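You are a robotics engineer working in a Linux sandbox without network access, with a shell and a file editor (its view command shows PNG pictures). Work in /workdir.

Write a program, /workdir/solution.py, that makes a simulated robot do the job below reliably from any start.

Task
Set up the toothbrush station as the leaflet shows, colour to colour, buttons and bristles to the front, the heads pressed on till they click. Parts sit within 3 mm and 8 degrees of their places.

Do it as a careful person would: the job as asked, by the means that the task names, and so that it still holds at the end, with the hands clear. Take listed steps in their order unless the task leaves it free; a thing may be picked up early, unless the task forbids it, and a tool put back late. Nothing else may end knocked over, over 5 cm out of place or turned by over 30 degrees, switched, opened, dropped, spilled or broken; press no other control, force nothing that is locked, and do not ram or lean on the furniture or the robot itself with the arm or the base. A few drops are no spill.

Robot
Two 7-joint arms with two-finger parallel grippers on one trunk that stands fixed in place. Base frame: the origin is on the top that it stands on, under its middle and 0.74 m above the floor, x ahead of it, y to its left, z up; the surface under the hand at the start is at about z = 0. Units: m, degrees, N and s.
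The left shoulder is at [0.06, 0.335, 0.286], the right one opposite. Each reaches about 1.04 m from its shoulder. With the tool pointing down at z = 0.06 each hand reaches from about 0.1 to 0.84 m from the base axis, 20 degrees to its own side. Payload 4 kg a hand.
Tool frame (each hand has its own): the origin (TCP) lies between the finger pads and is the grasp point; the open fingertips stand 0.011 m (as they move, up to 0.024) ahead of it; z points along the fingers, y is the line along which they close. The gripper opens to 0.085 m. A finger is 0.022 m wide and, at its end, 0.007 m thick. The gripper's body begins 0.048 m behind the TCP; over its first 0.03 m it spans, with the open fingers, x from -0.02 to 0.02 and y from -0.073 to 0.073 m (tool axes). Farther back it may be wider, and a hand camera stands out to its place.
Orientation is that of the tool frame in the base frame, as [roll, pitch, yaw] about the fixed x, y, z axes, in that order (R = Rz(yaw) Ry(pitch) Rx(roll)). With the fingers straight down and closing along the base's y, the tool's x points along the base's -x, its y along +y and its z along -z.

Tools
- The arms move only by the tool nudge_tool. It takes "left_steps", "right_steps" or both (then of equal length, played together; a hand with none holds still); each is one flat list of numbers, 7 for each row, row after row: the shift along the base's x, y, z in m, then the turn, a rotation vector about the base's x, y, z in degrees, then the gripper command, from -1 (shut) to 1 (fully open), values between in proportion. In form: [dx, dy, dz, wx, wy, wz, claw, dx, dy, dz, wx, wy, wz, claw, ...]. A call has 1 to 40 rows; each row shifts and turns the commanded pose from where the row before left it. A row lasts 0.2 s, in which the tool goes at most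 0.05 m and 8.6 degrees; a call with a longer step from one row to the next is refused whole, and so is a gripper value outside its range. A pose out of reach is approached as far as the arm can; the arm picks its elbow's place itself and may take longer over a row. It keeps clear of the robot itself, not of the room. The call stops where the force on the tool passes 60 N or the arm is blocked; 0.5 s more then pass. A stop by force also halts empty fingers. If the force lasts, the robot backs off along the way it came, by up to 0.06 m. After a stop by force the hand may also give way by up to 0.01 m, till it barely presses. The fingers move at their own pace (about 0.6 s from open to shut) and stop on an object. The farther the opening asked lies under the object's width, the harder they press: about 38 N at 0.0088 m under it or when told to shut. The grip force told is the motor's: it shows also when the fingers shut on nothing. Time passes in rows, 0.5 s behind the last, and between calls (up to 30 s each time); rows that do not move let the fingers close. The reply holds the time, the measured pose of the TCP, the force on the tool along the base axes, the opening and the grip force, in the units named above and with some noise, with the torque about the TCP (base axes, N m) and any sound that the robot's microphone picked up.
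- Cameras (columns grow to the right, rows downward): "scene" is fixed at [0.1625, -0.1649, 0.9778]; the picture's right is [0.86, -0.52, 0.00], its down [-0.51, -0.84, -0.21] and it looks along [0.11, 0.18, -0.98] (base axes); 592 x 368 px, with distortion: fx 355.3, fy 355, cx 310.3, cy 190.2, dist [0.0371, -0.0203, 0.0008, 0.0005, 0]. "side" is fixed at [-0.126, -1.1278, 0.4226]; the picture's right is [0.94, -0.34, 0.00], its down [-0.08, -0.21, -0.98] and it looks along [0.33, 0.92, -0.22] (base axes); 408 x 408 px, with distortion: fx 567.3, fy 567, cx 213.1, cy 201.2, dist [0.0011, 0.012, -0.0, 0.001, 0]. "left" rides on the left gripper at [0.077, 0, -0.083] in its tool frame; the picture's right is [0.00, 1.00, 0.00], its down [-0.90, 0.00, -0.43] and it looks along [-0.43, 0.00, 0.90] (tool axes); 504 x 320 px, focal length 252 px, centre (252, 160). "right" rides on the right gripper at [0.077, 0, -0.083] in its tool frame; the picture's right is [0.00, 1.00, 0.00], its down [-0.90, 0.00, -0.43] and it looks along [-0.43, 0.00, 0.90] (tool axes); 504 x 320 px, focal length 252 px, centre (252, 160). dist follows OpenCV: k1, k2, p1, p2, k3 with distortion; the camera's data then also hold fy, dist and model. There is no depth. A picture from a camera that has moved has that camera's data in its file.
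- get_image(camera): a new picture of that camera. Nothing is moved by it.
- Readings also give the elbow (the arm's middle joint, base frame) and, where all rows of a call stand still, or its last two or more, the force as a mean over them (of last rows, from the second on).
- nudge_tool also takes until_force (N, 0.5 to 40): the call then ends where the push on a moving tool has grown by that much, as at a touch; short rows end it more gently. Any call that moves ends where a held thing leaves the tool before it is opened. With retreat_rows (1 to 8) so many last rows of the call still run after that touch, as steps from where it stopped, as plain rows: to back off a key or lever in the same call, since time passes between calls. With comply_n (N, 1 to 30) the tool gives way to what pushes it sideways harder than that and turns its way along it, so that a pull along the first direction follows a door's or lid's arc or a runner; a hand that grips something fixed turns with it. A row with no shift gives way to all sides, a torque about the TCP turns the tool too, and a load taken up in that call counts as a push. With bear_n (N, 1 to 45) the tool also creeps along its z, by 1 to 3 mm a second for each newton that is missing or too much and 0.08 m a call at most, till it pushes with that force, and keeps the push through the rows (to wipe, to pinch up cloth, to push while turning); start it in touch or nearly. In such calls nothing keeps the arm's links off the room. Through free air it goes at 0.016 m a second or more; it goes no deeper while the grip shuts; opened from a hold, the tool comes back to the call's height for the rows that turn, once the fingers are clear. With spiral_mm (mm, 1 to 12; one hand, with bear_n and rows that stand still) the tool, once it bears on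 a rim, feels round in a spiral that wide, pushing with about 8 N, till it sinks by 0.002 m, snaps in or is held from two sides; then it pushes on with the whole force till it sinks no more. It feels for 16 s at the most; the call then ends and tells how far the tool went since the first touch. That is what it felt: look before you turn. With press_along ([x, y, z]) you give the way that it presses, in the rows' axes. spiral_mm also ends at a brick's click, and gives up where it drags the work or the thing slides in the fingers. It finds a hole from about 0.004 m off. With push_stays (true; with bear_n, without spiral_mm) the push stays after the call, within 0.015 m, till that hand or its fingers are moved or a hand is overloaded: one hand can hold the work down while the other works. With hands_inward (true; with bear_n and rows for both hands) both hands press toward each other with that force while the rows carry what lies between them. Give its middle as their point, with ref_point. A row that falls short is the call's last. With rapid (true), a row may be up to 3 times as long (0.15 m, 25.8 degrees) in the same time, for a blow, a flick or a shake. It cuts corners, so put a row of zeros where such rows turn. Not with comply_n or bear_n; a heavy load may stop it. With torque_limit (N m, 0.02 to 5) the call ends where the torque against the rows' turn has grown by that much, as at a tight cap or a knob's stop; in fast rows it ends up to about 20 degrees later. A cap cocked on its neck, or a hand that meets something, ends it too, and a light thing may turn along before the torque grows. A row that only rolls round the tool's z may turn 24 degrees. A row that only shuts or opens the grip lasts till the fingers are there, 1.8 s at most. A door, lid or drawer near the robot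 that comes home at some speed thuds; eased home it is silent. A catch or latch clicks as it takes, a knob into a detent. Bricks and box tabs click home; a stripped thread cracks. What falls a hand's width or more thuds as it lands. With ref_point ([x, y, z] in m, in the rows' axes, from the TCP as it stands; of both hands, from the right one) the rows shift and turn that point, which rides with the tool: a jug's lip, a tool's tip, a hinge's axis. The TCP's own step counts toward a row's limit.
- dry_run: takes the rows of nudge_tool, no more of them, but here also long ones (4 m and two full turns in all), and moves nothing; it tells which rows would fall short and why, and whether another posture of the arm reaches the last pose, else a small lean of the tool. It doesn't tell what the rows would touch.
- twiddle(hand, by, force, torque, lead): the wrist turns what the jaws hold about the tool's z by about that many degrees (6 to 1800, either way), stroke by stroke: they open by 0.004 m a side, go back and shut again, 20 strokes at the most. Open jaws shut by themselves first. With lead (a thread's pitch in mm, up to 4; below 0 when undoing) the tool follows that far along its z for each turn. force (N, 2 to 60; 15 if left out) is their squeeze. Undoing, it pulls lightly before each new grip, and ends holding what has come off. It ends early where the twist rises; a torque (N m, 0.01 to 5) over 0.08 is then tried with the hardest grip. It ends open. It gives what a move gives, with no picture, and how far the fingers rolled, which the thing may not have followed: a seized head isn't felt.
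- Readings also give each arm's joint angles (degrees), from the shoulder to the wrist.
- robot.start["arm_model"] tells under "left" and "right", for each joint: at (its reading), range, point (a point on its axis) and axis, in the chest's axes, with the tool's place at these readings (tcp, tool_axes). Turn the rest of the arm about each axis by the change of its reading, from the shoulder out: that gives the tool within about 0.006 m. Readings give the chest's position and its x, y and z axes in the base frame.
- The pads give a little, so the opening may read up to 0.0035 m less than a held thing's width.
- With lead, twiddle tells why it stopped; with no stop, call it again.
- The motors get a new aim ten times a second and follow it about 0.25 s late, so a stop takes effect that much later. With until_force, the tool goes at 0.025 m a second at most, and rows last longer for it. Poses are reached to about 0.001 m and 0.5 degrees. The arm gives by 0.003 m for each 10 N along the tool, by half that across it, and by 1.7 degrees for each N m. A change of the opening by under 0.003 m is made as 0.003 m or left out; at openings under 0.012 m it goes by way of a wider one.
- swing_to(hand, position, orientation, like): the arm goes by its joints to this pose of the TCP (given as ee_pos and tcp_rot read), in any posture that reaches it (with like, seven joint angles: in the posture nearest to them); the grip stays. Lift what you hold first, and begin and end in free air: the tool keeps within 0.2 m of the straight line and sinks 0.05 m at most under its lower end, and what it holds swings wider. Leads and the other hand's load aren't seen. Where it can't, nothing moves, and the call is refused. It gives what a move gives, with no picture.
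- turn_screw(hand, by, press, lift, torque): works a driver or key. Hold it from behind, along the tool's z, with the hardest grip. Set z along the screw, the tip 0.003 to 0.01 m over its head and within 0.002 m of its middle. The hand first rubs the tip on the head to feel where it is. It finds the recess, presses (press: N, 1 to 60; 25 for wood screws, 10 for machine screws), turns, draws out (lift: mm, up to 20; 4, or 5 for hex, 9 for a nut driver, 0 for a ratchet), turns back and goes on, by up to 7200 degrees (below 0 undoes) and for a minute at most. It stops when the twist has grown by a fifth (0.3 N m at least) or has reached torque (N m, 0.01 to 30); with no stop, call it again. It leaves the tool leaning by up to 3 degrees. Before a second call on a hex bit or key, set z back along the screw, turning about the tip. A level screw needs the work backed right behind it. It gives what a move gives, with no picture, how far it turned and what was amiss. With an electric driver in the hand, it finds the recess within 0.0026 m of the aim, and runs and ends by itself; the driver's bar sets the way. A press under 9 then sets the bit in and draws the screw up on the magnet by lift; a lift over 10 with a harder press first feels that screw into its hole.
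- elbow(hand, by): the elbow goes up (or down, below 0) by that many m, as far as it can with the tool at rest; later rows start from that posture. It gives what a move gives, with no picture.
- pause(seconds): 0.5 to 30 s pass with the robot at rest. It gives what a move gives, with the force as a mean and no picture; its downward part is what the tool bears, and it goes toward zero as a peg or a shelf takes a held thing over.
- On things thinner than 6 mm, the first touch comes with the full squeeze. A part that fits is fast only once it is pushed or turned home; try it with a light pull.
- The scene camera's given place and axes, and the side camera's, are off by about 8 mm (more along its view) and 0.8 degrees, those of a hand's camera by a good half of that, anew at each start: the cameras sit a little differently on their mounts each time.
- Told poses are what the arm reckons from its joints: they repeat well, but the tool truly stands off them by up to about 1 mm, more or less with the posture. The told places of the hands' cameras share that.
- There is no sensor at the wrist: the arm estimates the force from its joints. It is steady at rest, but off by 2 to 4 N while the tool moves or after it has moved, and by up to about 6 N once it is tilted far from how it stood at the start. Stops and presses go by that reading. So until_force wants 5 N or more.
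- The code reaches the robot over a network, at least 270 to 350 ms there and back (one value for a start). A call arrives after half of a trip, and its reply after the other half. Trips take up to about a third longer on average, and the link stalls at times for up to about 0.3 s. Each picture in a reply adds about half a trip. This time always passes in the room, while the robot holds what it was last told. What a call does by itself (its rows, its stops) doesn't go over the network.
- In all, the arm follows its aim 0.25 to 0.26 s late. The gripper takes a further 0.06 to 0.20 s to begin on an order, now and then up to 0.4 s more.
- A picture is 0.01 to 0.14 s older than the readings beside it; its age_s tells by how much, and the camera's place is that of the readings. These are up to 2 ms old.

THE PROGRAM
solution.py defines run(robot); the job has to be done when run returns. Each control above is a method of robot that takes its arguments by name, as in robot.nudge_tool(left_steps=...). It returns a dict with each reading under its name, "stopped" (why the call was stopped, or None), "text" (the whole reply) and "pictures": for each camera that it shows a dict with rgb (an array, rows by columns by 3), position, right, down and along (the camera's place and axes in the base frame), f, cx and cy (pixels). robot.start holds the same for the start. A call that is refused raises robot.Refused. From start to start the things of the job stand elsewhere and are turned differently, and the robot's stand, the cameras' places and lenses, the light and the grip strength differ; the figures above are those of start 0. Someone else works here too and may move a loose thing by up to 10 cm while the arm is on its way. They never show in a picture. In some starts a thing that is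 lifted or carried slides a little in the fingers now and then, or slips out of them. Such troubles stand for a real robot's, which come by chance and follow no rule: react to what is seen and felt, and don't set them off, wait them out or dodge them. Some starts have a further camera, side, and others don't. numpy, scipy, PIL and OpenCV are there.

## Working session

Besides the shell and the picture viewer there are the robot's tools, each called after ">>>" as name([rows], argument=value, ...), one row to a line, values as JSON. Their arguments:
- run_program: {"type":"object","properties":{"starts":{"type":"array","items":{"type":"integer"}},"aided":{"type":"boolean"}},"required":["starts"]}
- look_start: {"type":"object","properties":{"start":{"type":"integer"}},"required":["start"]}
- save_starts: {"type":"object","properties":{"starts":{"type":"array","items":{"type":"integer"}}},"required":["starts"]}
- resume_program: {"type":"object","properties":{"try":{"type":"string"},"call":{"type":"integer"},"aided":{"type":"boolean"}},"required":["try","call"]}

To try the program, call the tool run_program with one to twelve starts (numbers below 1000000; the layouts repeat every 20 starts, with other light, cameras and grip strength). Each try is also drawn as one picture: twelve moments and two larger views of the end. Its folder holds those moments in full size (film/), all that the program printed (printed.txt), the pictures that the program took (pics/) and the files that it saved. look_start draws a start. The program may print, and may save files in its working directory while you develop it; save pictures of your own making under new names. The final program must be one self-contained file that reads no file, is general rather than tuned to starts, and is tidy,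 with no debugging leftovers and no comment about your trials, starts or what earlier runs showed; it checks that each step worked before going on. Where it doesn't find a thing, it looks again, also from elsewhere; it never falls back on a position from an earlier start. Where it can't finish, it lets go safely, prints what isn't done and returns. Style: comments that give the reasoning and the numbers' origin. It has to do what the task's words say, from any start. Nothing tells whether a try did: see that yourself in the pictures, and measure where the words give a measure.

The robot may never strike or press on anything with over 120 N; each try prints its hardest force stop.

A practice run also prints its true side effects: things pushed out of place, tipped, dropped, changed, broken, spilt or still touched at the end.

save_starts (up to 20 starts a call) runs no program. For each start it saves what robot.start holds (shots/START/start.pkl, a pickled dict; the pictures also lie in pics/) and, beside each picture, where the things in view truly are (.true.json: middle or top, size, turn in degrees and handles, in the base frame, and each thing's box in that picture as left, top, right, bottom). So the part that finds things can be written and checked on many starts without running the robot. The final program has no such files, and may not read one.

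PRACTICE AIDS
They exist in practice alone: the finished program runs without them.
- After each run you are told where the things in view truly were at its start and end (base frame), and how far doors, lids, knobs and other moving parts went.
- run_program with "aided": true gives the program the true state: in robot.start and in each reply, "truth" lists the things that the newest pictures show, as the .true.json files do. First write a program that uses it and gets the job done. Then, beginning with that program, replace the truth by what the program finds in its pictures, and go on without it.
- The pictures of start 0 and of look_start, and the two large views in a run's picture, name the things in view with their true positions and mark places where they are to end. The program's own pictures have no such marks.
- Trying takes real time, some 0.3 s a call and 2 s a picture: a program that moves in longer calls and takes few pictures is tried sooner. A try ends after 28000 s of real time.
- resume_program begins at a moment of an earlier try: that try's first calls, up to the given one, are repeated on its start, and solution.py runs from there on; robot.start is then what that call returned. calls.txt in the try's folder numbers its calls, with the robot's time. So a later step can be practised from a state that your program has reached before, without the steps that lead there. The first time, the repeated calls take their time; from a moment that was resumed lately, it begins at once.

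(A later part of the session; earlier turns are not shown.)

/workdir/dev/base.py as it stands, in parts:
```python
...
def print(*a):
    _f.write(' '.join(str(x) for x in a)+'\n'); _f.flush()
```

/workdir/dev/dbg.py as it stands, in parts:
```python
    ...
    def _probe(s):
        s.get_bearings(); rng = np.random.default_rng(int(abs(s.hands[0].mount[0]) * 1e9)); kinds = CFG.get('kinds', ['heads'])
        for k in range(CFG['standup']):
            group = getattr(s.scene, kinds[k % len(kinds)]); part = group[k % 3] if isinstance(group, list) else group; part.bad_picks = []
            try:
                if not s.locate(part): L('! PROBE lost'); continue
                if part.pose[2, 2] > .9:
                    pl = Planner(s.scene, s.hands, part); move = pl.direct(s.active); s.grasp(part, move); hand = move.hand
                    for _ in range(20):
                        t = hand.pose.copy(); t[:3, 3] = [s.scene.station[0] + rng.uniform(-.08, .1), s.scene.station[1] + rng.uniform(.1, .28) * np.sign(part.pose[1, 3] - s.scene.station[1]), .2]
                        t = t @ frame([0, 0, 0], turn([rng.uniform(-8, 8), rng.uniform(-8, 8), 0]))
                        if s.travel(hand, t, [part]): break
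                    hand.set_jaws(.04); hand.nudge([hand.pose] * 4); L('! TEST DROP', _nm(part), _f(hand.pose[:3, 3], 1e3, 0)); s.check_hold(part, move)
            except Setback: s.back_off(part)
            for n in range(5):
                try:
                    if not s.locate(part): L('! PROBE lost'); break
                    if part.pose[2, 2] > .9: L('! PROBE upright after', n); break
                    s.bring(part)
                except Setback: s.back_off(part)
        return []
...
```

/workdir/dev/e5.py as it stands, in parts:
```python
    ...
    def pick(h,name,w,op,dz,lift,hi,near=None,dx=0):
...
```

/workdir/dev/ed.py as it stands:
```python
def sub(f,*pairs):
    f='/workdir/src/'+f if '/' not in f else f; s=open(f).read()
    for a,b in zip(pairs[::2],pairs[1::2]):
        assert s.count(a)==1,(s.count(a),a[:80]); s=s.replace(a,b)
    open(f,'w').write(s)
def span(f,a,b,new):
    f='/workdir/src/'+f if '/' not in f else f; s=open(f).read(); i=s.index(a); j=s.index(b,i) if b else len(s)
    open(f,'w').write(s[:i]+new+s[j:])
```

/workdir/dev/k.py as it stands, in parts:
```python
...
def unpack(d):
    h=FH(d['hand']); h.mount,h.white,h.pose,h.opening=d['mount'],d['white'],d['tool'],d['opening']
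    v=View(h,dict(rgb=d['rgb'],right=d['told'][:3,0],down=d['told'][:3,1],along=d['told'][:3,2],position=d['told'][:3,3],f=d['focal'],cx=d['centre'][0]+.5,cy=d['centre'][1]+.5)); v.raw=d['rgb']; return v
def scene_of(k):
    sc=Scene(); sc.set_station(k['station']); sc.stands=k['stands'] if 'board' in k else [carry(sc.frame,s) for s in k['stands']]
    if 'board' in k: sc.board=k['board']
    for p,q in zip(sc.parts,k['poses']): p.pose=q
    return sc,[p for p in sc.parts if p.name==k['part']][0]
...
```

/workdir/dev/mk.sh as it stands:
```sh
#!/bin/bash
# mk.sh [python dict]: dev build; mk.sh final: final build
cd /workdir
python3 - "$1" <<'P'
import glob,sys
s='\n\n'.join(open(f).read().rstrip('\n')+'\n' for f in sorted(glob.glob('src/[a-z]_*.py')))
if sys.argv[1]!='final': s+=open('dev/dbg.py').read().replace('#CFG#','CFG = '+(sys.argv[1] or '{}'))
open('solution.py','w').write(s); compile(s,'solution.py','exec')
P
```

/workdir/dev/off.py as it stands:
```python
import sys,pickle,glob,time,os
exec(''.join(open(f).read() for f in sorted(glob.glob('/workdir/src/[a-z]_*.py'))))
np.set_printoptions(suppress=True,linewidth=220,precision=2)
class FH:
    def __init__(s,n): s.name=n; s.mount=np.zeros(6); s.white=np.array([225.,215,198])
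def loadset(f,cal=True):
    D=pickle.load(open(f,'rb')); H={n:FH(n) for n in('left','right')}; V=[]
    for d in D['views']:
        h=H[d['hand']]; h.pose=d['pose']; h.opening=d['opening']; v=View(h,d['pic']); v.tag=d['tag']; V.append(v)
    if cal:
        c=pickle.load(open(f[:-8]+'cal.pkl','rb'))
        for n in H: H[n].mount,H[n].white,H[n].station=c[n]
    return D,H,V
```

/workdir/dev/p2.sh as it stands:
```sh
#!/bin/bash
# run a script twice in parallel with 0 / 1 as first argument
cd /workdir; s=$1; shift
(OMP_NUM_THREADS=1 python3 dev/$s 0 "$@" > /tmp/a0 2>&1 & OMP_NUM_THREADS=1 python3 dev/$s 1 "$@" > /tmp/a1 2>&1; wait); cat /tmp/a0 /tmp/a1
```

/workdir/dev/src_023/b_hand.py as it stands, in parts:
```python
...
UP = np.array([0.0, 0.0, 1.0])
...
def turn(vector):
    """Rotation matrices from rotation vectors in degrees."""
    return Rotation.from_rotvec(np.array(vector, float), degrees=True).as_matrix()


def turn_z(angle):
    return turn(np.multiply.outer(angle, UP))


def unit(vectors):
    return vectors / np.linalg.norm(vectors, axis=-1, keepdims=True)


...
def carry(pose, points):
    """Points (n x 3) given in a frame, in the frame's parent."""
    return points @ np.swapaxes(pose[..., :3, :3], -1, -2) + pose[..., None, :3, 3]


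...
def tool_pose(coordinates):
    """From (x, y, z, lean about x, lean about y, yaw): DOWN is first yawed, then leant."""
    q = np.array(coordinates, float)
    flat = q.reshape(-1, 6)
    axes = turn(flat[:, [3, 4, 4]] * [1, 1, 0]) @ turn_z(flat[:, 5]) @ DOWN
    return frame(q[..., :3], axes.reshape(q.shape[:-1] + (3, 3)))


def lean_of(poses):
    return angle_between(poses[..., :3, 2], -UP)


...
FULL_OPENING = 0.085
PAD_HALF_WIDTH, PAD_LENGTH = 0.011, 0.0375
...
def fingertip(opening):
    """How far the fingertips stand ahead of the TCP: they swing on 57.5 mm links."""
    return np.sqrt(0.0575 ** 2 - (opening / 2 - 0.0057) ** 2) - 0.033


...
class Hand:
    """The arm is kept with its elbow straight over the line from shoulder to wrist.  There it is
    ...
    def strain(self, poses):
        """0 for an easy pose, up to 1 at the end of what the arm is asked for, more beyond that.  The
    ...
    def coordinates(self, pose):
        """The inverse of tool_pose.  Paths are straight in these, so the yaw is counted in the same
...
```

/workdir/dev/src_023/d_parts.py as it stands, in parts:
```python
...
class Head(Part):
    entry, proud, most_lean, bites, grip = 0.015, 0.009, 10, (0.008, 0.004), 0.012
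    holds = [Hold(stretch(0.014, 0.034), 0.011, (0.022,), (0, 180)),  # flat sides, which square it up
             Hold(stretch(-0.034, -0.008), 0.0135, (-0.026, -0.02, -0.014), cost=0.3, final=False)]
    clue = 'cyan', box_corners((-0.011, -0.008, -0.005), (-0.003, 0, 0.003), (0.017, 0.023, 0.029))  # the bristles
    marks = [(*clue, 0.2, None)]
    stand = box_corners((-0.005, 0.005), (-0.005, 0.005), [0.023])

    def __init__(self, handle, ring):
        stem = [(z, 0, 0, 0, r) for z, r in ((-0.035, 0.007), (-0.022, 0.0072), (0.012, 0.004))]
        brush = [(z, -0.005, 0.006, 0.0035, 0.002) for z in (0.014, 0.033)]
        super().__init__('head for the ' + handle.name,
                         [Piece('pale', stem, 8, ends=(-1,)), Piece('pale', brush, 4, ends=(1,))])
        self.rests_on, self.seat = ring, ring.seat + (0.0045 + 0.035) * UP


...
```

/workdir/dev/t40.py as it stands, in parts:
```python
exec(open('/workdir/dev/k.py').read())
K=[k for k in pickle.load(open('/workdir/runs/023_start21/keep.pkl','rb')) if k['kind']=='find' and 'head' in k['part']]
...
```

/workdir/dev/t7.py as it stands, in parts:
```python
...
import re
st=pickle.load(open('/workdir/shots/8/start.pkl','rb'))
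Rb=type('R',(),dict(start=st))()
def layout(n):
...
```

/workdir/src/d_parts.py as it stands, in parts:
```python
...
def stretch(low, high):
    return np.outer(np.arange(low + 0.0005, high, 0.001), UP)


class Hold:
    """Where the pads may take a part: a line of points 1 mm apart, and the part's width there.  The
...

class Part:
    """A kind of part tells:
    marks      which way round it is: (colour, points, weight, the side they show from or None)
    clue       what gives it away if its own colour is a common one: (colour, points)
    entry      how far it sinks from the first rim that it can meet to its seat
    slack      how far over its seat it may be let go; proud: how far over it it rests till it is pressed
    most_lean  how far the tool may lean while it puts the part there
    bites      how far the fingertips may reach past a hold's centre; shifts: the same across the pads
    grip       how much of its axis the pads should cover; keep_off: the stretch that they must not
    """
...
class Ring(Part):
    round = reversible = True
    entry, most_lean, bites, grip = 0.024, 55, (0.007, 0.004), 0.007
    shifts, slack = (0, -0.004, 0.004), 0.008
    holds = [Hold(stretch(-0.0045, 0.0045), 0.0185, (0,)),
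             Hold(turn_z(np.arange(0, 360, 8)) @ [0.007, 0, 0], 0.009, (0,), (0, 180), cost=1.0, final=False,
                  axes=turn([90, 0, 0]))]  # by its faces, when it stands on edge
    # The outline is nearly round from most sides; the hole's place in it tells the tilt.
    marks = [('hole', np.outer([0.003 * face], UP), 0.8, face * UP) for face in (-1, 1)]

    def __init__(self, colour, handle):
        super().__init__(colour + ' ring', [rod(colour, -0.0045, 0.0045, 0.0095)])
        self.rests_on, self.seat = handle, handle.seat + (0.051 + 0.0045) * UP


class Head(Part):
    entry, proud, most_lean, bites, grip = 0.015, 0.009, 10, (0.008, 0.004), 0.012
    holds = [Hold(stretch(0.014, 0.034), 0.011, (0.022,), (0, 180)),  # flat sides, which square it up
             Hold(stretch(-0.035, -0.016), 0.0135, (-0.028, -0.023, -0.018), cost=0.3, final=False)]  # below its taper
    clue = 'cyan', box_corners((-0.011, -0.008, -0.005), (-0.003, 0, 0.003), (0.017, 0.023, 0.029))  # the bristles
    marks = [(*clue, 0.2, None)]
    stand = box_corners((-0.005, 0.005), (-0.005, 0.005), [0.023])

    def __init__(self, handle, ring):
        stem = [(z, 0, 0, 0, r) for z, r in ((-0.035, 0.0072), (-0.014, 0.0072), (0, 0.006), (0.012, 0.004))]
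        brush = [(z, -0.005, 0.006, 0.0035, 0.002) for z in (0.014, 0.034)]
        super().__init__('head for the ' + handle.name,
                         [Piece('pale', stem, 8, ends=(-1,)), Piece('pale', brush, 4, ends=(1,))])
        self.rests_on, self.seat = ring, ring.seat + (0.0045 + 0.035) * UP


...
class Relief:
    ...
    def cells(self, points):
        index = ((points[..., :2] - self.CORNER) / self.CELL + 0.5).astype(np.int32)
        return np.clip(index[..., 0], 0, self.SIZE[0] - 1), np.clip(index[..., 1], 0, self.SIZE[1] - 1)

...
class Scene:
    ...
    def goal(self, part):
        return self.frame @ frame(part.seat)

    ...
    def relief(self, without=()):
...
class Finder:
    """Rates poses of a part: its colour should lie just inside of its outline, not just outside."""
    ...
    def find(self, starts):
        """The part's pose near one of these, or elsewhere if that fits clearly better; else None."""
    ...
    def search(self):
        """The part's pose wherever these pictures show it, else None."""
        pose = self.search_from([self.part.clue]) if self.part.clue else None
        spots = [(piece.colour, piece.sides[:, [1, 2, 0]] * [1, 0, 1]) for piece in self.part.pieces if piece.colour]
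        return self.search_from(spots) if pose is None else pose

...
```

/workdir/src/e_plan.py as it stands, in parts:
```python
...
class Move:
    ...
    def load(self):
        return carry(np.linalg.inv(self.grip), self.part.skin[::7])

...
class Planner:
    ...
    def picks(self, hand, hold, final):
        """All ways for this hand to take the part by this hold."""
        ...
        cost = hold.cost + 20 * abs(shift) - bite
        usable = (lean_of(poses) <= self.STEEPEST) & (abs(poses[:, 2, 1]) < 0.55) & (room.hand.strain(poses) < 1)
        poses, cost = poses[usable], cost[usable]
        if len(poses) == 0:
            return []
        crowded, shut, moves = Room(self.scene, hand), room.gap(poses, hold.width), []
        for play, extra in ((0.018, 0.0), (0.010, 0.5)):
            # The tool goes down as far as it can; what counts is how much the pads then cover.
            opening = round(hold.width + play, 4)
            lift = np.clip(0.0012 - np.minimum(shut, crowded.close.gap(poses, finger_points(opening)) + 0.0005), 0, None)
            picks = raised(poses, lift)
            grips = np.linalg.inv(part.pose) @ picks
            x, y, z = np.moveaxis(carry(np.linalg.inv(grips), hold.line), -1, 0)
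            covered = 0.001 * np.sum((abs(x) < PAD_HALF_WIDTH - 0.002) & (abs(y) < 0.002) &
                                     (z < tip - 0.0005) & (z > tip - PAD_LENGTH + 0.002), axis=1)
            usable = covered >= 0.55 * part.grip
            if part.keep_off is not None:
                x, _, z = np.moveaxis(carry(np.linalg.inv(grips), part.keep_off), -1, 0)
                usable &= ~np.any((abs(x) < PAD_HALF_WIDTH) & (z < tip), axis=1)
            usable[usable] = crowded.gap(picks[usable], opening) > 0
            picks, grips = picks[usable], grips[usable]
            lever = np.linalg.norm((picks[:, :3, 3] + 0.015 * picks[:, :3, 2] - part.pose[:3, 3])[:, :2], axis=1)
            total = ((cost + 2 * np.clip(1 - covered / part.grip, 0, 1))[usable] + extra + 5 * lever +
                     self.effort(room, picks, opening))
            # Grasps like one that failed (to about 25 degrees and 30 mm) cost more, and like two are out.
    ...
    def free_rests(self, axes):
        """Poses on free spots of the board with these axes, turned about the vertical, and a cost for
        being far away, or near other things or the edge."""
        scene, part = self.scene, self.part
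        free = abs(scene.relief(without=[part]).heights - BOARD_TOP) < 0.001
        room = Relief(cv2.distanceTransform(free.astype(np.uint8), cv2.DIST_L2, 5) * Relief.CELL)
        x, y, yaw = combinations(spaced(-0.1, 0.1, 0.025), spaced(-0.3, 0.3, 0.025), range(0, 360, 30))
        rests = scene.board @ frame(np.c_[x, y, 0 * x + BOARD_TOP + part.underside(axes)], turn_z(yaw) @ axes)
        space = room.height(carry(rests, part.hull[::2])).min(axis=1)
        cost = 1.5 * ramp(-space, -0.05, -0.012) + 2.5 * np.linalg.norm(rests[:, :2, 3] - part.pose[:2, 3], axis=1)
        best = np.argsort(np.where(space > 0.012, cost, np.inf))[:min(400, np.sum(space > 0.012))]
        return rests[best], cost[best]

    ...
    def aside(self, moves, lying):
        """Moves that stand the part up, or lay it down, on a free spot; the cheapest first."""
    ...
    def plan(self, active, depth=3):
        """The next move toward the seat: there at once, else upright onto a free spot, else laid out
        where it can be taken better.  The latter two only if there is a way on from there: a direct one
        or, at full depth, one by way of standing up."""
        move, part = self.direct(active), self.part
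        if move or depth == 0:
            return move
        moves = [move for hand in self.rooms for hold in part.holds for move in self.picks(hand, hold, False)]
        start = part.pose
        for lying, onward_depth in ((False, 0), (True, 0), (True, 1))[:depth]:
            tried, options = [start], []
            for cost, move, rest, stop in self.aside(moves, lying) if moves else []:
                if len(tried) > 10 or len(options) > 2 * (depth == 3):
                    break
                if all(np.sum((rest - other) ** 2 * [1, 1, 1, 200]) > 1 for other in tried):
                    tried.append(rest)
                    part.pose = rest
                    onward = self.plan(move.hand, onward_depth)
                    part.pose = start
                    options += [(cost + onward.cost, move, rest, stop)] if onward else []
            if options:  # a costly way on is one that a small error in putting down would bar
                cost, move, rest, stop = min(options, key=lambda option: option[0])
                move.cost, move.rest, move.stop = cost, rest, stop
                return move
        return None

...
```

```bash
cd /workdir; cat > dev/t43.py <<'E'
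exec(open('/workdir/dev/k.py').read())
st=pickle.load(open('/workdir/shots/8/start.pkl','rb')); Rb=type('R',(),dict(start=st))()
import re
Head.holds[1]=Hold(stretch(-0.034, -0.008), 0.0135, (-0.026, -0.02, -0.014), cost=0.3, final=False)
for run in ('030_start55','030_start259')[int(sys.argv[1]):][:1]:
    K=[k for k in pickle.load(open(f'/workdir/runs/{run}/keep.pkl','rb')) if k['kind']=='find']
    lines=open(f'/workdir/runs/{run}/log.txt').read().splitlines(); idx=[i for i,l in enumerate(lines) if ' find ' in l]
    for k,i in zip(K,idx):
        if 'hold1' not in lines[i+1]: continue
        sc,p=scene_of(k); V=[unpack(d) for d in k['views']]; p.pose=Finder(sc,p,V).find(k['starts']); H=[Hand(Rb,'left'),Hand(Rb,'right')]; H[0].wall=sc.wall
        m=re.search(r'plan (.) hold1 .* lean (\d+)>\d+ yaw (-?\d+)',lines[i+1]); h=H[m[1]=='r']
        P=Planner(sc,H,p); c=[mv for mv in P.picks(h,p.holds[1],False) if abs(lean_of(mv.pick)-int(m[2]))<.6 and abs(h.coordinates(mv.pick)[5]-int(m[3]))<1.1]
        if not c: continue
        mv=min(c,key=lambda mv:mv.cost); line=stretch(-.035,.01); x,y,z=carry(np.linalg.inv(mv.grip),line).T; tip=fingertip(.0135)
        ok=(abs(x)<.011)&(z<tip); g=[l for l in lines[i+2:i+5] if 'grasp' in l]
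        print(lines[i+1][:75],'|',g[0].split()[2:4] if g else '', 'cover %.0f..%.0f'%(line[ok,2].min()*1e3,line[ok,2].max()*1e3),'depth %.1f'%((tip-z[ok]).max()*1e3),'close z %.2f'%mv.pick[2,1],'yoff %.1f'%(y[ok].mean()*1e3),flush=True)
E
dev/p2.sh t43.py
```

```text
80|225s plan r hold1 ASIDE [326 -271 16] t90 lean 13>15 yaw 242 cost 0.4 st | ['w13.7', 'F38'] cover -23..-2 depth 6.3 close z 0.00 yoff -0.0
96|267s plan r hold1 ASIDE [451 -120 44] t0 lean 47>45 yaw 92 cost 2.0 stop | ['w13.7', 'F35'] cover -20..-9 depth 8.3 close z 0.00 yoff 0.0
253|658s plan r hold1 ASIDE [451 -95 16] t90 lean 8>10 yaw 149 cost 0.8 sto | ['w14.0', 'F39'] cover -34..-14 depth 6.5 close z -0.00 yoff 0.0
270|706s plan r hold1 ASIDE [451 -95 44] t0 lean 52>40 yaw 89 cost 2.6 stop | ['w13.7', 'F36'] cover -20..-9 depth 9.0 close z -0.00 yoff -0.0
316|823s plan r hold1 ASIDE [351 -271 16] t90 lean 8>10 yaw 277 cost 0.4 st | ['w13.7', 'F35'] cover -24..-2 depth 6.4 close z -0.00 yoff 0.0
332|863s plan r hold1 ASIDE [451 -20 44] t0 lean 47>45 yaw 97 cost 2.0 stop | ['w13.3', 'F32'] cover -20..-9 depth 8.3 close z 0.00 yoff 0.0
380|992s plan r hold1 ASIDE [301 -196 16] t90 lean 15>15 yaw 175 cost 0.5 s | ['w13.7', 'F36'] cover -24..-3 depth 1.6 close z 0.26 yoff -1.7
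396|1034s plan r hold1 ASIDE [301 -196 16] t90 lean 15>15 yaw 115 cost 0.5  | ['w12.2', 'F34'] cover -24..-3 depth 1.6 close z 0.26 yoff -1.7
418|1086s plan r hold1 ASIDE [301 -196 16] t90 lean 15>15 yaw 116 cost 0.5  | ['w10.4', 'F33'] cover -24..-3 depth 1.6 close z 0.26 yoff -1.7
435|1126s plan r hold1 ASIDE [301 -196 16] t90 lean 15>15 yaw 118 cost 0.5  | ['w13.7', 'F34'] cover -24..-3 depth 1.6 close z 0.26 yoff -1.7
453|1172s plan r hold1 ASIDE [301 -196 16] t90 lean 15>15 yaw 118 cost 0.5  | ['w12.2', 'F31'] cover -24..-3 depth 1.6 close z 0.26 yoff -1.7
492|1270s plan r hold1 ASIDE [451 -120 16] t90 lean 5>10 yaw 185 cost 0.4 s | ['w14.0', 'F36'] cover -24..-3 depth 6.9 close z -0.00 yoff -0.0
592|1534s plan r hold1 ASIDE [451 -20 44] t0 lean 34>25 yaw 288 cost 1.2 st | ['w13.7', 'F36'] cover -20..2 depth 20.5 close z 0.34 yoff -1.2
238|593s plan r hold1 ASIDE [300 -244 16] t90 lean 15>15 yaw 119 cost 0.5 s | ['w9.9', 'F27'] cover -24..-3 depth 1.6 close z 0.26 yoff -1.7
261|647s plan r hold1 ASIDE [450 -144 44] t0 lean 37>55 yaw 301 cost 2.0 st | ['w13.5', 'F38'] cover -23..-12 depth 6.9 close z 0.00 yoff -0.0
305|757s plan r hold1 ASIDE [300 -219 16] t90 lean 15>16 yaw 174 cost 0.5 s | ['w13.5', 'F41'] cover -24..-3 depth 2.6 close z 0.26 yoff -0.6
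322|798s plan r hold1 ASIDE [300 -219 16] t90 lean 15>16 yaw 294 cost 0.5 s | ['w13.5', 'F44'] cover -24..-3 depth 2.8 close z -0.26 yoff 1.6
338|835s plan r hold1 ASIDE [300 -219 16] t90 lean 15>16 yaw 113 cost 0.5 s | ['w13.3', 'F44'] cover -24..-3 depth 2.8 close z 0.26 yoff -1.6
354|873s plan r hold1 ASIDE [300 -219 16] t90 lean 15>16 yaw 111 cost 0.5 s | ['w13.3', 'F40'] cover -24..-3 depth 2.8 close z 0.26 yoff -1.6
```

```bash
cd /workdir; python3 - <<'E'
exec(open('dev/ed.py').read())
sub('d_parts.py',"Hold(stretch(-0.035, -0.016), 0.0135, (-0.028, -0.023, -0.018), cost=0.3, final=False)]  # below its taper",
"Hold(stretch(-0.034, -0.008), 0.0135, (-0.026, -0.02, -0.014), cost=0.3, final=False)]")
sub('e_plan.py',"""            covered = 0.001 * np.sum((abs(x) < PAD_HALF_WIDTH - 0.002) & (abs(y) < 0.002) &
                                     (z < tip - 0.0005) & (z > tip - PAD_LENGTH + 0.002), axis=1)
            usable = covered >= 0.55 * part.grip
""","""            between = (abs(x) < PAD_HALF_WIDTH - 0.002) & (abs(y) < 0.002) & (z > tip - PAD_LENGTH + 0.002)
            covered = 0.001 * np.sum(between & (z < tip - 0.0005), axis=1)
            # The tips have to reach well past the axis, or they would squeeze a round part out.
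            usable = (covered >= 0.55 * part.grip) & np.any(between & (z < tip - 0.0035), axis=1)
""")
E
time dev/p2.sh t22.py 45 100 | cut -c1-220 > /tmp/t22.txt; grep -c . /tmp/t22.txt; grep 'NO' /tmp/t22.txt; echo; awk -F'|' '{print NF}' /tmp/t22.txt | sort | uniq -c; awk -F'|' 'NF>3' /tmp/t22.txt
```

```text
90
3 head for the blue handle [0.242, 0.296, 0.015] [ 0.28 -0.96 -0.09] 8s l1* 30/106>30/166 c7.2 | NONE
0 head for the orange handle [0.337, -0.333, 0.015] [-0.99 -0.1  -0.09] 0s NONE
4 head for the pink handle [0.295, 0.383, 0.006] [ 0.98  0.18 -0.09] 0s NONE
3 head for the orange handle [0.204, -0.15, 0.015] [-0.84 -0.54 -0.09] 5s NONE
17 head for the orange handle [0.221, 0.132, 0.016] [ 0.97 -0.25 -0.03] 5s NONE
13 head for the blue handle [0.349, 0.072, 0.015] [ 0.88 -0.46 -0.09] 6s NONE
12 head for the blue handle [0.409, -0.273, 0.016] [-0.99  0.14 -0.03] 0s NONE
3 head for the blue handle [0.311, 0.003, 0.015] [-0.18 -0.98 -0.09] 0s NONE
3 head for the orange handle [0.141, 0.25, 0.02] [0.37 0.92 0.12] 0s NONE

     35 1
     35 2
     20 3
real	2m40.904s
user	4m31.166s
sys	0m10.194s
```

```bash
cd /workdir; cat > dev/t44.py <<'E'
exec(open('/workdir/dev/t7.py').read().split("if __name__")[0])
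R=[r for s in (0,1) for r in pickle.load(open(f'/workdir/dev/drops{s}.pkl','rb')) if 'NONE' in r['txt']]
ims=[]
for r in R:
    sc=layout(r['n']); H=[Hand(Rb,'left'),Hand(Rb,'right')]; H[0].wall=sc.wall
    for p in sc.parts[:r['k']]: p.pose=sc.goal(p)
    p=sc.parts[r['k']]; p.pose=r['pose']; P=Planner(sc,H,p)
    M=[[P.picks(h,hd,False) for hd in p.holds] for h in H]; allm=[m for a in M for b in a for m in b]
    print(r['n'],p.pose[:3,3].round(3),p.pose[:3,2].round(2),sc.station[:2],[[len(b) for b in a] for a in M],'aside',[len(P.aside(allm,l)) if allm else 0 for l in (False,True)],'leans',sorted({int(lean_of(m.pick)) for m in allm})[:8])
    rel=sc.relief(); i,j=rel.cells(p.pose[:3,3]); im=np.clip(np.sqrt(np.pad(rel.heights,80)[i:i+160,j:j+160]/.2)*255,0,255).astype(np.uint8)[::-1,::-1]; ims.append(cv2.resize(im,None,fx=2,fy=2,interpolation=0))
while len(ims)%4: ims.append(ims[0]*0)
cv2.imwrite('/workdir/dev/m.png',np.vstack([np.hstack(ims[i:i+4]) for i in range(0,len(ims),4)]))
E
OMP_NUM_THREADS=1 python3 dev/t44.py
```

```text
3 [0.24 0.3  0.01] [ 0.28 -0.96 -0.09] [0.25 0.03] [[0, 28], [0, 0]] aside [0, 480] leans [25, 29, 35, 40]
0 [ 0.34 -0.33  0.01] [-0.99 -0.1  -0.09] [ 0.3  -0.07] [[0, 0], [0, 0]] aside [0, 0] leans []
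4 [0.29 0.38 0.01] [ 0.98  0.18 -0.09] [0.3  0.03] [[0, 0], [0, 0]] aside [0, 0] leans []
3 [ 0.2  -0.15  0.01] [-0.84 -0.54 -0.09] [0.25 0.03] [[8, 245], [0, 71]] aside [0, 1879] leans [0, 4, 9, 10, 14, 15, 19, 24]
17 [0.22 0.13 0.02] [ 0.97 -0.25 -0.03] [ 0.3  -0.02] [[0, 84], [0, 262]] aside [1, 2002] leans [2, 3, 7, 12, 13, 16, 22, 26]
13 [0.35 0.07 0.01] [ 0.88 -0.46 -0.09] [ 0.35 -0.07] [[0, 60], [0, 302]] aside [0, 3478] leans [0, 4, 9, 10, 14, 15, 19, 24]
12 [ 0.41 -0.27  0.02] [-0.99  0.14 -0.03] [ 0.35 -0.02] [[0, 0], [0, 0]] aside [0, 0] leans []
3 [0.31 0.   0.01] [-0.18 -0.98 -0.09] [0.25 0.03] [[0, 0], [0, 0]] aside [0, 0] leans []
3 [0.14 0.25 0.02] [0.37 0.92 0.12] [0.25 0.03] [[0, 0], [0, 0]] aside [0, 0] leans []
```

View /workdir/dev/m.png

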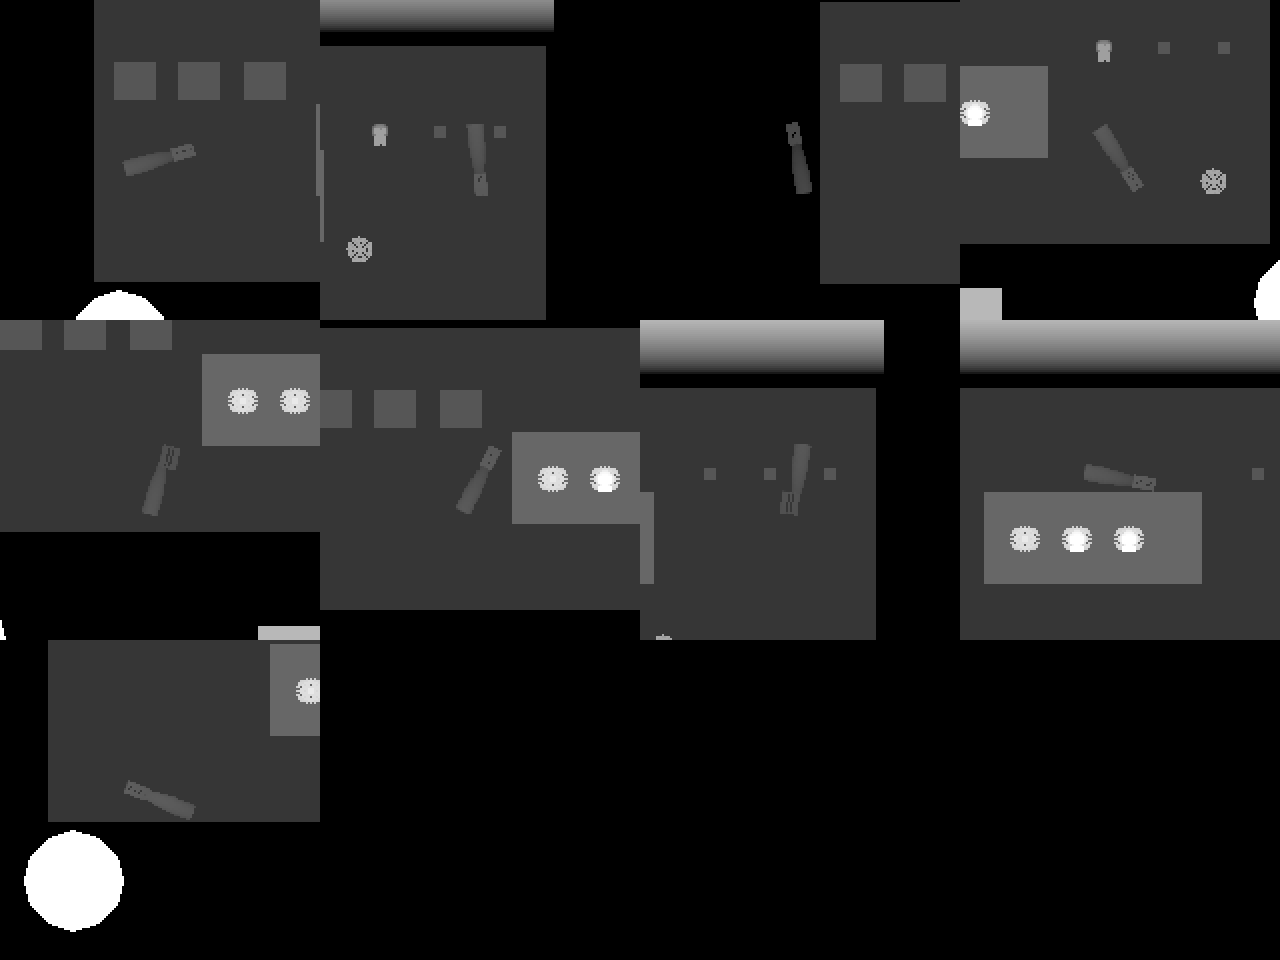

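```bash
cd /workdir; python3 - <<'E'
exec(open('dev/ed.py').read())
sub('d_parts.py',"""    holds = [Hold(stretch(0.014, 0.034), 0.011, (0.022,), (0, 180)),  # flat sides, which square it up
             Hold(stretch(-0.034, -0.008), 0.0135, (-0.026, -0.02, -0.014), cost=0.3, final=False)]
""","""    holds = [Hold(stretch(0.014, 0.034) - [0.003, 0, 0], 0.011, (0.022,), (0, 180)),  # flat sides, which square it up
             Hold(stretch(-0.034, -0.008), 0.0135, (-0.026, -0.02, -0.014), cost=0.3, final=False),
             endwise(0.0005, 0.07, cost=2.5)]
""","""             Hold(turn_z(np.arange(0, 360, 8)) @ [0.007, 0, 0], 0.009, (0,), (0, 180), cost=1.0, final=False,
                  axes=turn([90, 0, 0]))]  # by its faces, when it stands on edge
""","""             endwise(0.007, 0.009, cost=1.0)]  # when it stands on edge
""","""class Part:
""",'''def endwise(radius, length, cost):
    """A hold by both end faces, within this radius of the axis."""
    circle = turn_z(np.arange(0, 360, 8)) @ [radius, 0, 0]
    return Hold(circle, length, (0,), (0, 180), cost, final=False, axes=turn([90, 0, 0]))


class Part:
''')
sub('e_plan.py',"opening = round(hold.width + play, 4)","opening = min(round(hold.width + play, 4), FULL_OPENING)",
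"""        best = np.argsort(np.where(space > 0.012, cost, np.inf))""","""        if axes[2, 2] < 0.5 and not part.reversible:  # to stand it up, a hand has to lean in from its top's side
            lean = 45 * unit(np.cross(UP, rests[:, :3, 2]))
            poses = tool_pose(np.c_[rests[:, :3, 3], lean[:, :2], np.degrees(np.arctan2(-lean[:, 0], lean[:, 1])) + 180])
            cost += 2 * np.min([hand.strain(poses) for hand in self.rooms], axis=0).clip(0, 1)
        best = np.argsort(np.where(space > 0.012, cost, np.inf))""")
E
cat > dev/t45.py <<'E'
exec(open('/workdir/dev/t7.py').read().split("if __name__")[0])
H=[Hand(Rb,'left'),Hand(Rb,'right')]
for a in range(0,360,45):
    ax=turn_z(a)@[1,0,0]; lean=45*unit(np.cross(UP,ax)); out=[]
    for add in (0,180):
        P=tool_pose(np.r_[.4,.1,.02,lean[:2],np.degrees(np.arctan2(-lean[0],lean[1]))+add]); out.append((P[:3,2].round(2),P[:3,0].round(2),[round(float(h.strain(P)),2) for h in H]))
    print(a,*out)
E
python3 dev/t45.py
```

```text
0 (array([-0.71,  0.  , -0.71]), array([-0.71,  0.  ,  0.71]), [1.1, 1.0]) (array([-0.71,  0.  , -0.71]), array([ 0.71, -0.  , -0.71]), [0.0, 1.0])
45 (array([-0.5 , -0.5 , -0.71]), array([-0.5 , -0.5 ,  0.71]), [0.87, 2.42]) (array([-0.5 , -0.5 , -0.71]), array([ 0.5 ,  0.5 , -0.71]), [0.0, 2.42])
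90 (array([-0.  , -0.71, -0.71]), array([-0.  , -0.71,  0.71]), [1.4, 2.04]) (array([-0.  , -0.71, -0.71]), array([ 0.  ,  0.71, -0.71]), [0.13, 2.04])
135 (array([ 0.5 , -0.5 , -0.71]), array([ 0.5 , -0.5 ,  0.71]), [6.51, 0.44]) (array([ 0.5 , -0.5 , -0.71]), array([-0.5 ,  0.5 , -0.71]), [6.51, 0.0])
180 (array([ 0.71, -0.  , -0.71]), array([ 0.71, -0.  ,  0.71]), [5.1, 0.76]) (array([ 0.71, -0.  , -0.71]), array([-0.71,  0.  , -0.71]), [5.1, 0.0])
225 (array([ 0.5 ,  0.5 , -0.71]), array([0.5 , 0.5 , 0.71]), [0.98, 4.55]) (array([ 0.5 ,  0.5 , -0.71]), array([-0.5 , -0.5 , -0.71]), [0.0, 4.55])
270 (array([ 0.  ,  0.71, -0.71]), array([0.  , 0.71, 0.71]), [0.94, 4.28]) (array([ 0.  ,  0.71, -0.71]), array([-0.  , -0.71, -0.71]), [0.0, 4.28])
315 (array([-0.5 ,  0.5 , -0.71]), array([-0.5 ,  0.5 ,  0.71]), [1.37, 0.45]) (array([-0.5 ,  0.5 , -0.71]), array([ 0.5 , -0.5 , -0.71]), [0.0, 0.0])
```

```bash
cd /workdir; python3 - <<'E'
exec(open('dev/ed.py').read())
span('e_plan.py',"            lean = 45 * unit(np.cross(UP, rests","        best = np.argsort(np.where(space","""            lean = 45 * unit(np.cross(UP, rests[:, :3, 2]))[:, :2]
            yaw = np.degrees(np.arctan2(-lean[:, 0], lean[:, 1]))
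            poses = tool_pose([np.c_[rests[:, :3, 3], lean, yaw + half] for half in (0, 180)])
            cost += 2 * np.min([hand.strain(poses) for hand in self.rooms], axis=(0, 1)).clip(0, 1)
""")
E
time dev/p2.sh t22.py 45 100 | cut -c1-220 > /tmp/t22.txt; grep -c . /tmp/t22.txt; grep 'NO' /tmp/t22.txt; echo; awk -F'|' '{print NF}' /tmp/t22.txt | sort | uniq -c; awk -F'|' 'NF>3' /tmp/t22.txt; grep '[lr]2\*' /tmp/t22.txt | grep head
```

```text
90
8 pink handle [0.148, -0.182, 0.011] [-0.05  1.    0.  ] 3s NONE
19 pink handle [0.127, 0.223, 0.011] [0.63 0.78 0.  ] 3s NONE
14 head for the orange handle [0.273, 0.07, 0.016] [-0.49  0.87 -0.03] 0s NONE
3 head for the orange handle [0.109, 0.211, 0.035] [0. 0. 1.] 1s NONE
3 head for the orange handle [0.276, 0.31, 0.016] [-0.22  0.98 -0.03] 10s l1* 23/103>23/253 c8.9 | NONE
0 head for the orange handle [0.427, 0.272, 0.007] [-0.99 -0.15 -0.03] 0s NONE

     45 1
     24 2
     19 3
      2 4
10 head for the orange handle [0.391, 0.126, 0.015] [ 0.74  0.66 -0.09] 12s l0* 0/222>0/102 c4.5 | l0* 10/106>10/196 c5.2 | l0* 40/195>55/270 c4.3 | l0 0/269>0/180 c0.1
3 head for the orange handle [0.204, -0.15, 0.015] [-0.84 -0.54 -0.09] 15s l0* 0/33>0/93 c5.4 | l0* 10/96>10/156 c6.0 | r0* 45/338>50/180 c4.3 | r0 5/358>5/180 c0.3
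12 head for the blue handle [0.409, -0.273, 0.016] [-0.99  0.14 -0.03] 5s r2* 5/82>5/202 c7.3 | r1* 37/112>55/90 c4.1 | r0 0/184>0/180 c-0.0
real	2m38.144s
user	4m20.128s
sys	0m11.420s
```

```bash
cd /workdir; OMP_NUM_THREADS=1 python3 dev/t44.py
```

```text
8 [ 0.15 -0.18  0.01] [-0.05  1.    0.  ] [ 0.3  -0.02] [[6, 0, 2], [0, 0, 0]] aside [0, 139] leans [0, 5]
19 [0.13 0.22 0.01] [0.63 0.78 0.  ] [ 0.35 -0.02] [[0, 0, 0], [0, 0, 1]] aside [0, 76] leans [17]
14 [0.27 0.07 0.02] [-0.49  0.87 -0.03] [ 0.35 -0.02] [[0, 0, 0], [0, 0, 0]] aside [0, 0] leans []
3 [0.11 0.21 0.04] [0. 0. 1.] [0.25 0.03] [[0, 15, 0], [0, 0, 0]] aside [153, 0] leans [45]
3 [0.28 0.31 0.02] [-0.22  0.98 -0.03] [0.25 0.03] [[0, 8, 0], [0, 0, 0]] aside [0, 78] leans [22, 27, 33, 38]
0 [0.43 0.27 0.01] [-0.99 -0.15 -0.03] [ 0.3  -0.07] [[0, 0, 0], [0, 0, 0]] aside [0, 0] leans []
```

View /workdir/dev/m.png

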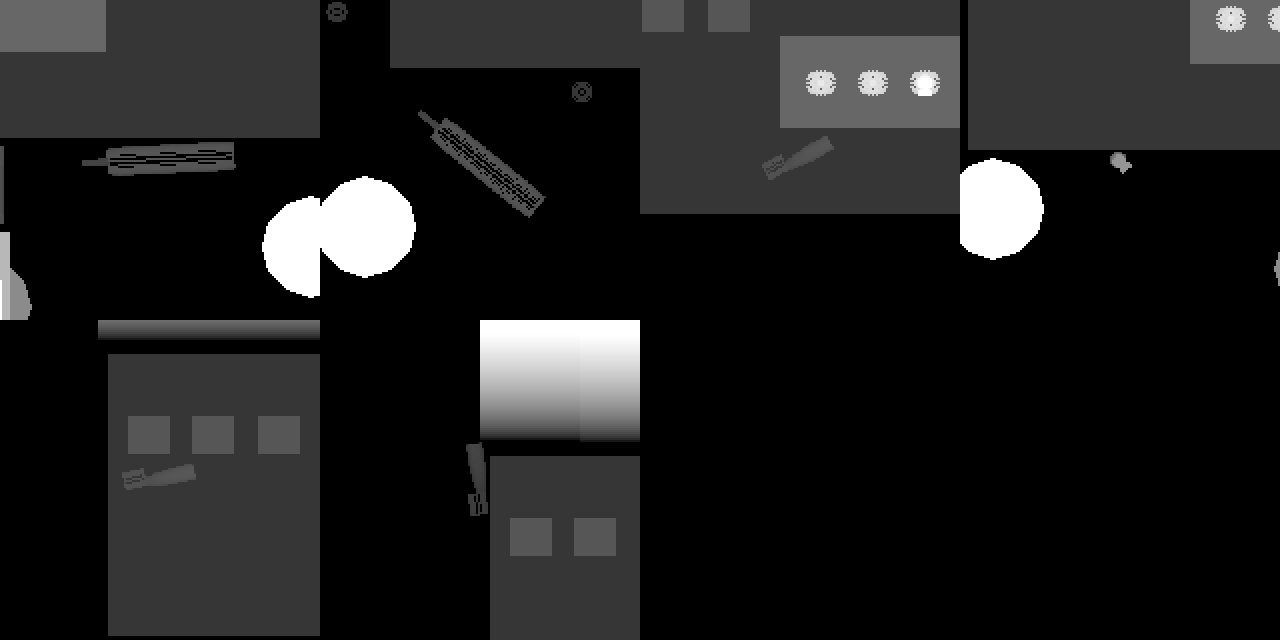

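```bash
cd /workdir; python3 - <<'E'
exec(open('dev/ed.py').read())
sub('e_plan.py',"""                if all(np.sum((rest - other) ** 2 * [1, 1, 1, 200]) > 1 for other in tried):
""","""                apart = min(np.sum((rest - other) ** 2 * [1, 1, 1, 300]) for other in tried)  # 1: 60 mm or 40 degrees
                if apart > 0.5 * len(tried):  # ever farther afield
""","[:min(400, np.sum(space > 0.012))]","[:min(1000, np.sum(space > 0.012))]")
E
time dev/p2.sh t22.py 45 100 | cut -c1-220 > /tmp/t22.txt; grep -c . /tmp/t22.txt; grep 'NO' /tmp/t22.txt; echo; awk -F'|' '{print NF}' /tmp/t22.txt | sort | uniq -c; awk -F'|' 'NF>3' /tmp/t22.txt; grep -o ' [0-9]*s ' /tmp/t22.txt | sort -n | tail -3
```

```text
90
8 pink handle [0.148, -0.182, 0.011] [-0.05  1.    0.  ] 3s NONE
19 pink handle [0.127, 0.223, 0.011] [0.63 0.78 0.  ] 2s NONE
14 head for the orange handle [0.273, 0.07, 0.016] [-0.49  0.87 -0.03] 0s NONE
0 head for the orange handle [0.427, 0.272, 0.007] [-0.99 -0.15 -0.03] 0s NONE
14 head for the orange handle [0.135, -0.268, 0.007] [ 0.98  0.2  -0.03] 0s NONE

     45 1
     26 2
     17 3
      2 4
10 head for the orange handle [0.391, 0.126, 0.015] [ 0.74  0.66 -0.09] 16s l0* 0/222>0/102 c4.5 | l0* 15/106>15/196 c5.5 | l0* 40/195>55/270 c4.4 | l0 0/269>0/180 c0.1
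3 head for the orange handle [0.204, -0.15, 0.015] [-0.84 -0.54 -0.09] 15s l0* 0/33>0/93 c5.4 | l0* 10/96>10/156 c6.0 | r0* 45/338>50/180 c4.3 | r0 5/358>5/180 c0.3
 15s 
 16s 
 23s 
real	2m30.937s
user	4m24.395s
sys	0m10.263s
```

```bash
cd /workdir; python3 - <<'E'
exec(open('dev/ed.py').read())
sub('/workdir/dev/dbg.py',"turn([rng.uniform(-8, 8), rng.uniform(-8, 8), 0])","turn([rng.uniform(-14, 14), rng.uniform(-14, 14), 0])",", .2]\n",", .2 + .05 * isinstance(part, Handle)]\n","s.scene.station[0] + rng.uniform(-.08, .1)","s.scene.station[0] + rng.uniform(-.06, .04)")
E
dev/mk.sh "dict(keep=1,limit=2400,standup=7,kinds=['handles','heads','timer','heads','handles'])"
```

```text
(no output)
```

>>> run_program(starts=[318,236], aided=true)

```text
start 318: the program ran to its end; ended at 1046 s after 437 calls; force stops 0; side effects: brushes blue was dropped, not set down; brushes pink was dropped, not set down; brushes orange was dropped, not set down; picture: runs/031_start318/film.png
truly, at the start (base frame, m): blue brush handle middle [0.42, 0.04, 0.084], turned -90.0 degrees; blue brush ring middle [0.198, -0.14, 0.005], turned 21.0 degrees; orange brush handle middle [0.42, 0.17, 0.084], turned -90.0 degrees; orange brush ring middle [0.247, 0.173, 0.014], turned 62.0 degrees; pink brush handle middle [0.42, 0.105, 0.084], turned -90.0 degrees; pink brush ring middle [0.272, -0.028, 0.014], turned -40.0 degrees; sand timer middle [0.271, -0.257, 0.047], turned 91.0 degrees; sonic brush head middle [0.412, -0.285, 0.044], turned -90.0 degrees; sonic brush head middle [0.412, -0.345, 0.044], turned -90.0 degrees; sonic brush head middle [0.412, -0.405, 0.044], turned -90.0 degrees; toothbrush leaflet middle [0.626, -0.109, 0.133], turned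 -88.0 degrees; toothbrush station middle [0.35, -0.12, 0.021], turned -90.0 degrees; green work board middle [0.36, -0.12, 0.012], turned -90.0 degrees
truly, at the end (base frame, m): blue brush handle middle [0.45, -0.045, 0.084], turned 30.0 degrees; blue brush ring middle [0.198, -0.14, 0.005], turned 21.0 degrees; orange brush handle middle [0.327, 0.13, 0.084], turned -60.0 degrees; orange brush ring middle [0.247, 0.173, 0.014], turned 62.0 degrees; pink brush handle middle [0.3, 0.056, 0.084], turned 60.0 degrees; pink brush ring middle [0.272, -0.028, 0.014], turned -40.0 degrees; sand timer middle [0.452, -0.22, 0.047], turned -178.0 degrees; sonic brush head middle [0.365, -0.237, 0.044], turned -102.0 degrees; sonic brush head middle [0.351, -0.323, 0.015], turned -144.0 degrees; sonic brush head middle [0.412, -0.405, 0.044], turned -90.0 degrees; toothbrush station middle [0.35, -0.12, 0.021], turned -90.0 degrees; green work board middle [0.36, -0.12, 0.012], turned -90.0 degrees
The station is set up.

start 236: the program ran to its end; ended at 1776 s after 727 calls; force stops 0; side effects: none; picture: runs/031_start236/film.png
truly, at the start (base frame, m): blue brush handle middle [0.42, 0.24, 0.084], turned -90.0 degrees; blue brush ring middle [0.277, 0.305, 0.014], turned -19.0 degrees; orange brush handle middle [0.42, 0.37, 0.084], turned -90.0 degrees; orange brush ring middle [0.252, 0.39, 0.014], turned -74.0 degrees; pink brush handle middle [0.42, 0.305, 0.084], turned -90.0 degrees; pink brush ring middle [0.235, 0.225, 0.014], turned 76.0 degrees; sand timer middle [0.223, -0.083, 0.047], turned 45.0 degrees; sonic brush head middle [0.412, -0.085, 0.044], turned -90.0 degrees; sonic brush head middle [0.412, -0.145,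 0.044], turned -90.0 degrees; sonic brush head middle [0.412, -0.205, 0.044], turned -90.0 degrees; toothbrush station middle [0.35, 0.08, 0.021], turned -90.0 degrees; green work board middle [0.36, 0.08, 0.012], turned -90.0 degrees; toothbrush leaflet middle [0.616, 0.055, 0.133], turned -90.0 degrees
truly, at the end (base frame, m): blue brush handle middle [0.449, 0.08, 0.084], turned -29.0 degrees; blue brush ring middle [0.277, 0.305, 0.014], turned -19.0 degrees; orange brush handle middle [0.449, 0.155, 0.084], turned -1.0 degrees; orange brush ring middle [0.252, 0.39, 0.014], turned -74.0 degrees; pink brush handle middle [0.326, 0.257, 0.084], turned -77.0 degrees; pink brush ring middle [0.235, 0.225, 0.014], turned 76.0 degrees; sand timer middle [0.35, -0.003, 0.055], turned 113.0 degrees; sonic brush head middle [0.299, -0.2, 0.044], turned -65.0 degrees; sonic brush head middle [0.279, -0.098, 0.015], turned -96.0 degrees; sonic brush head middle [0.412, -0.205, 0.044], turned -90.0 degrees; toothbrush station middle [0.35, 0.08, 0.021], turned -90.0 degrees
The station is set up.
```

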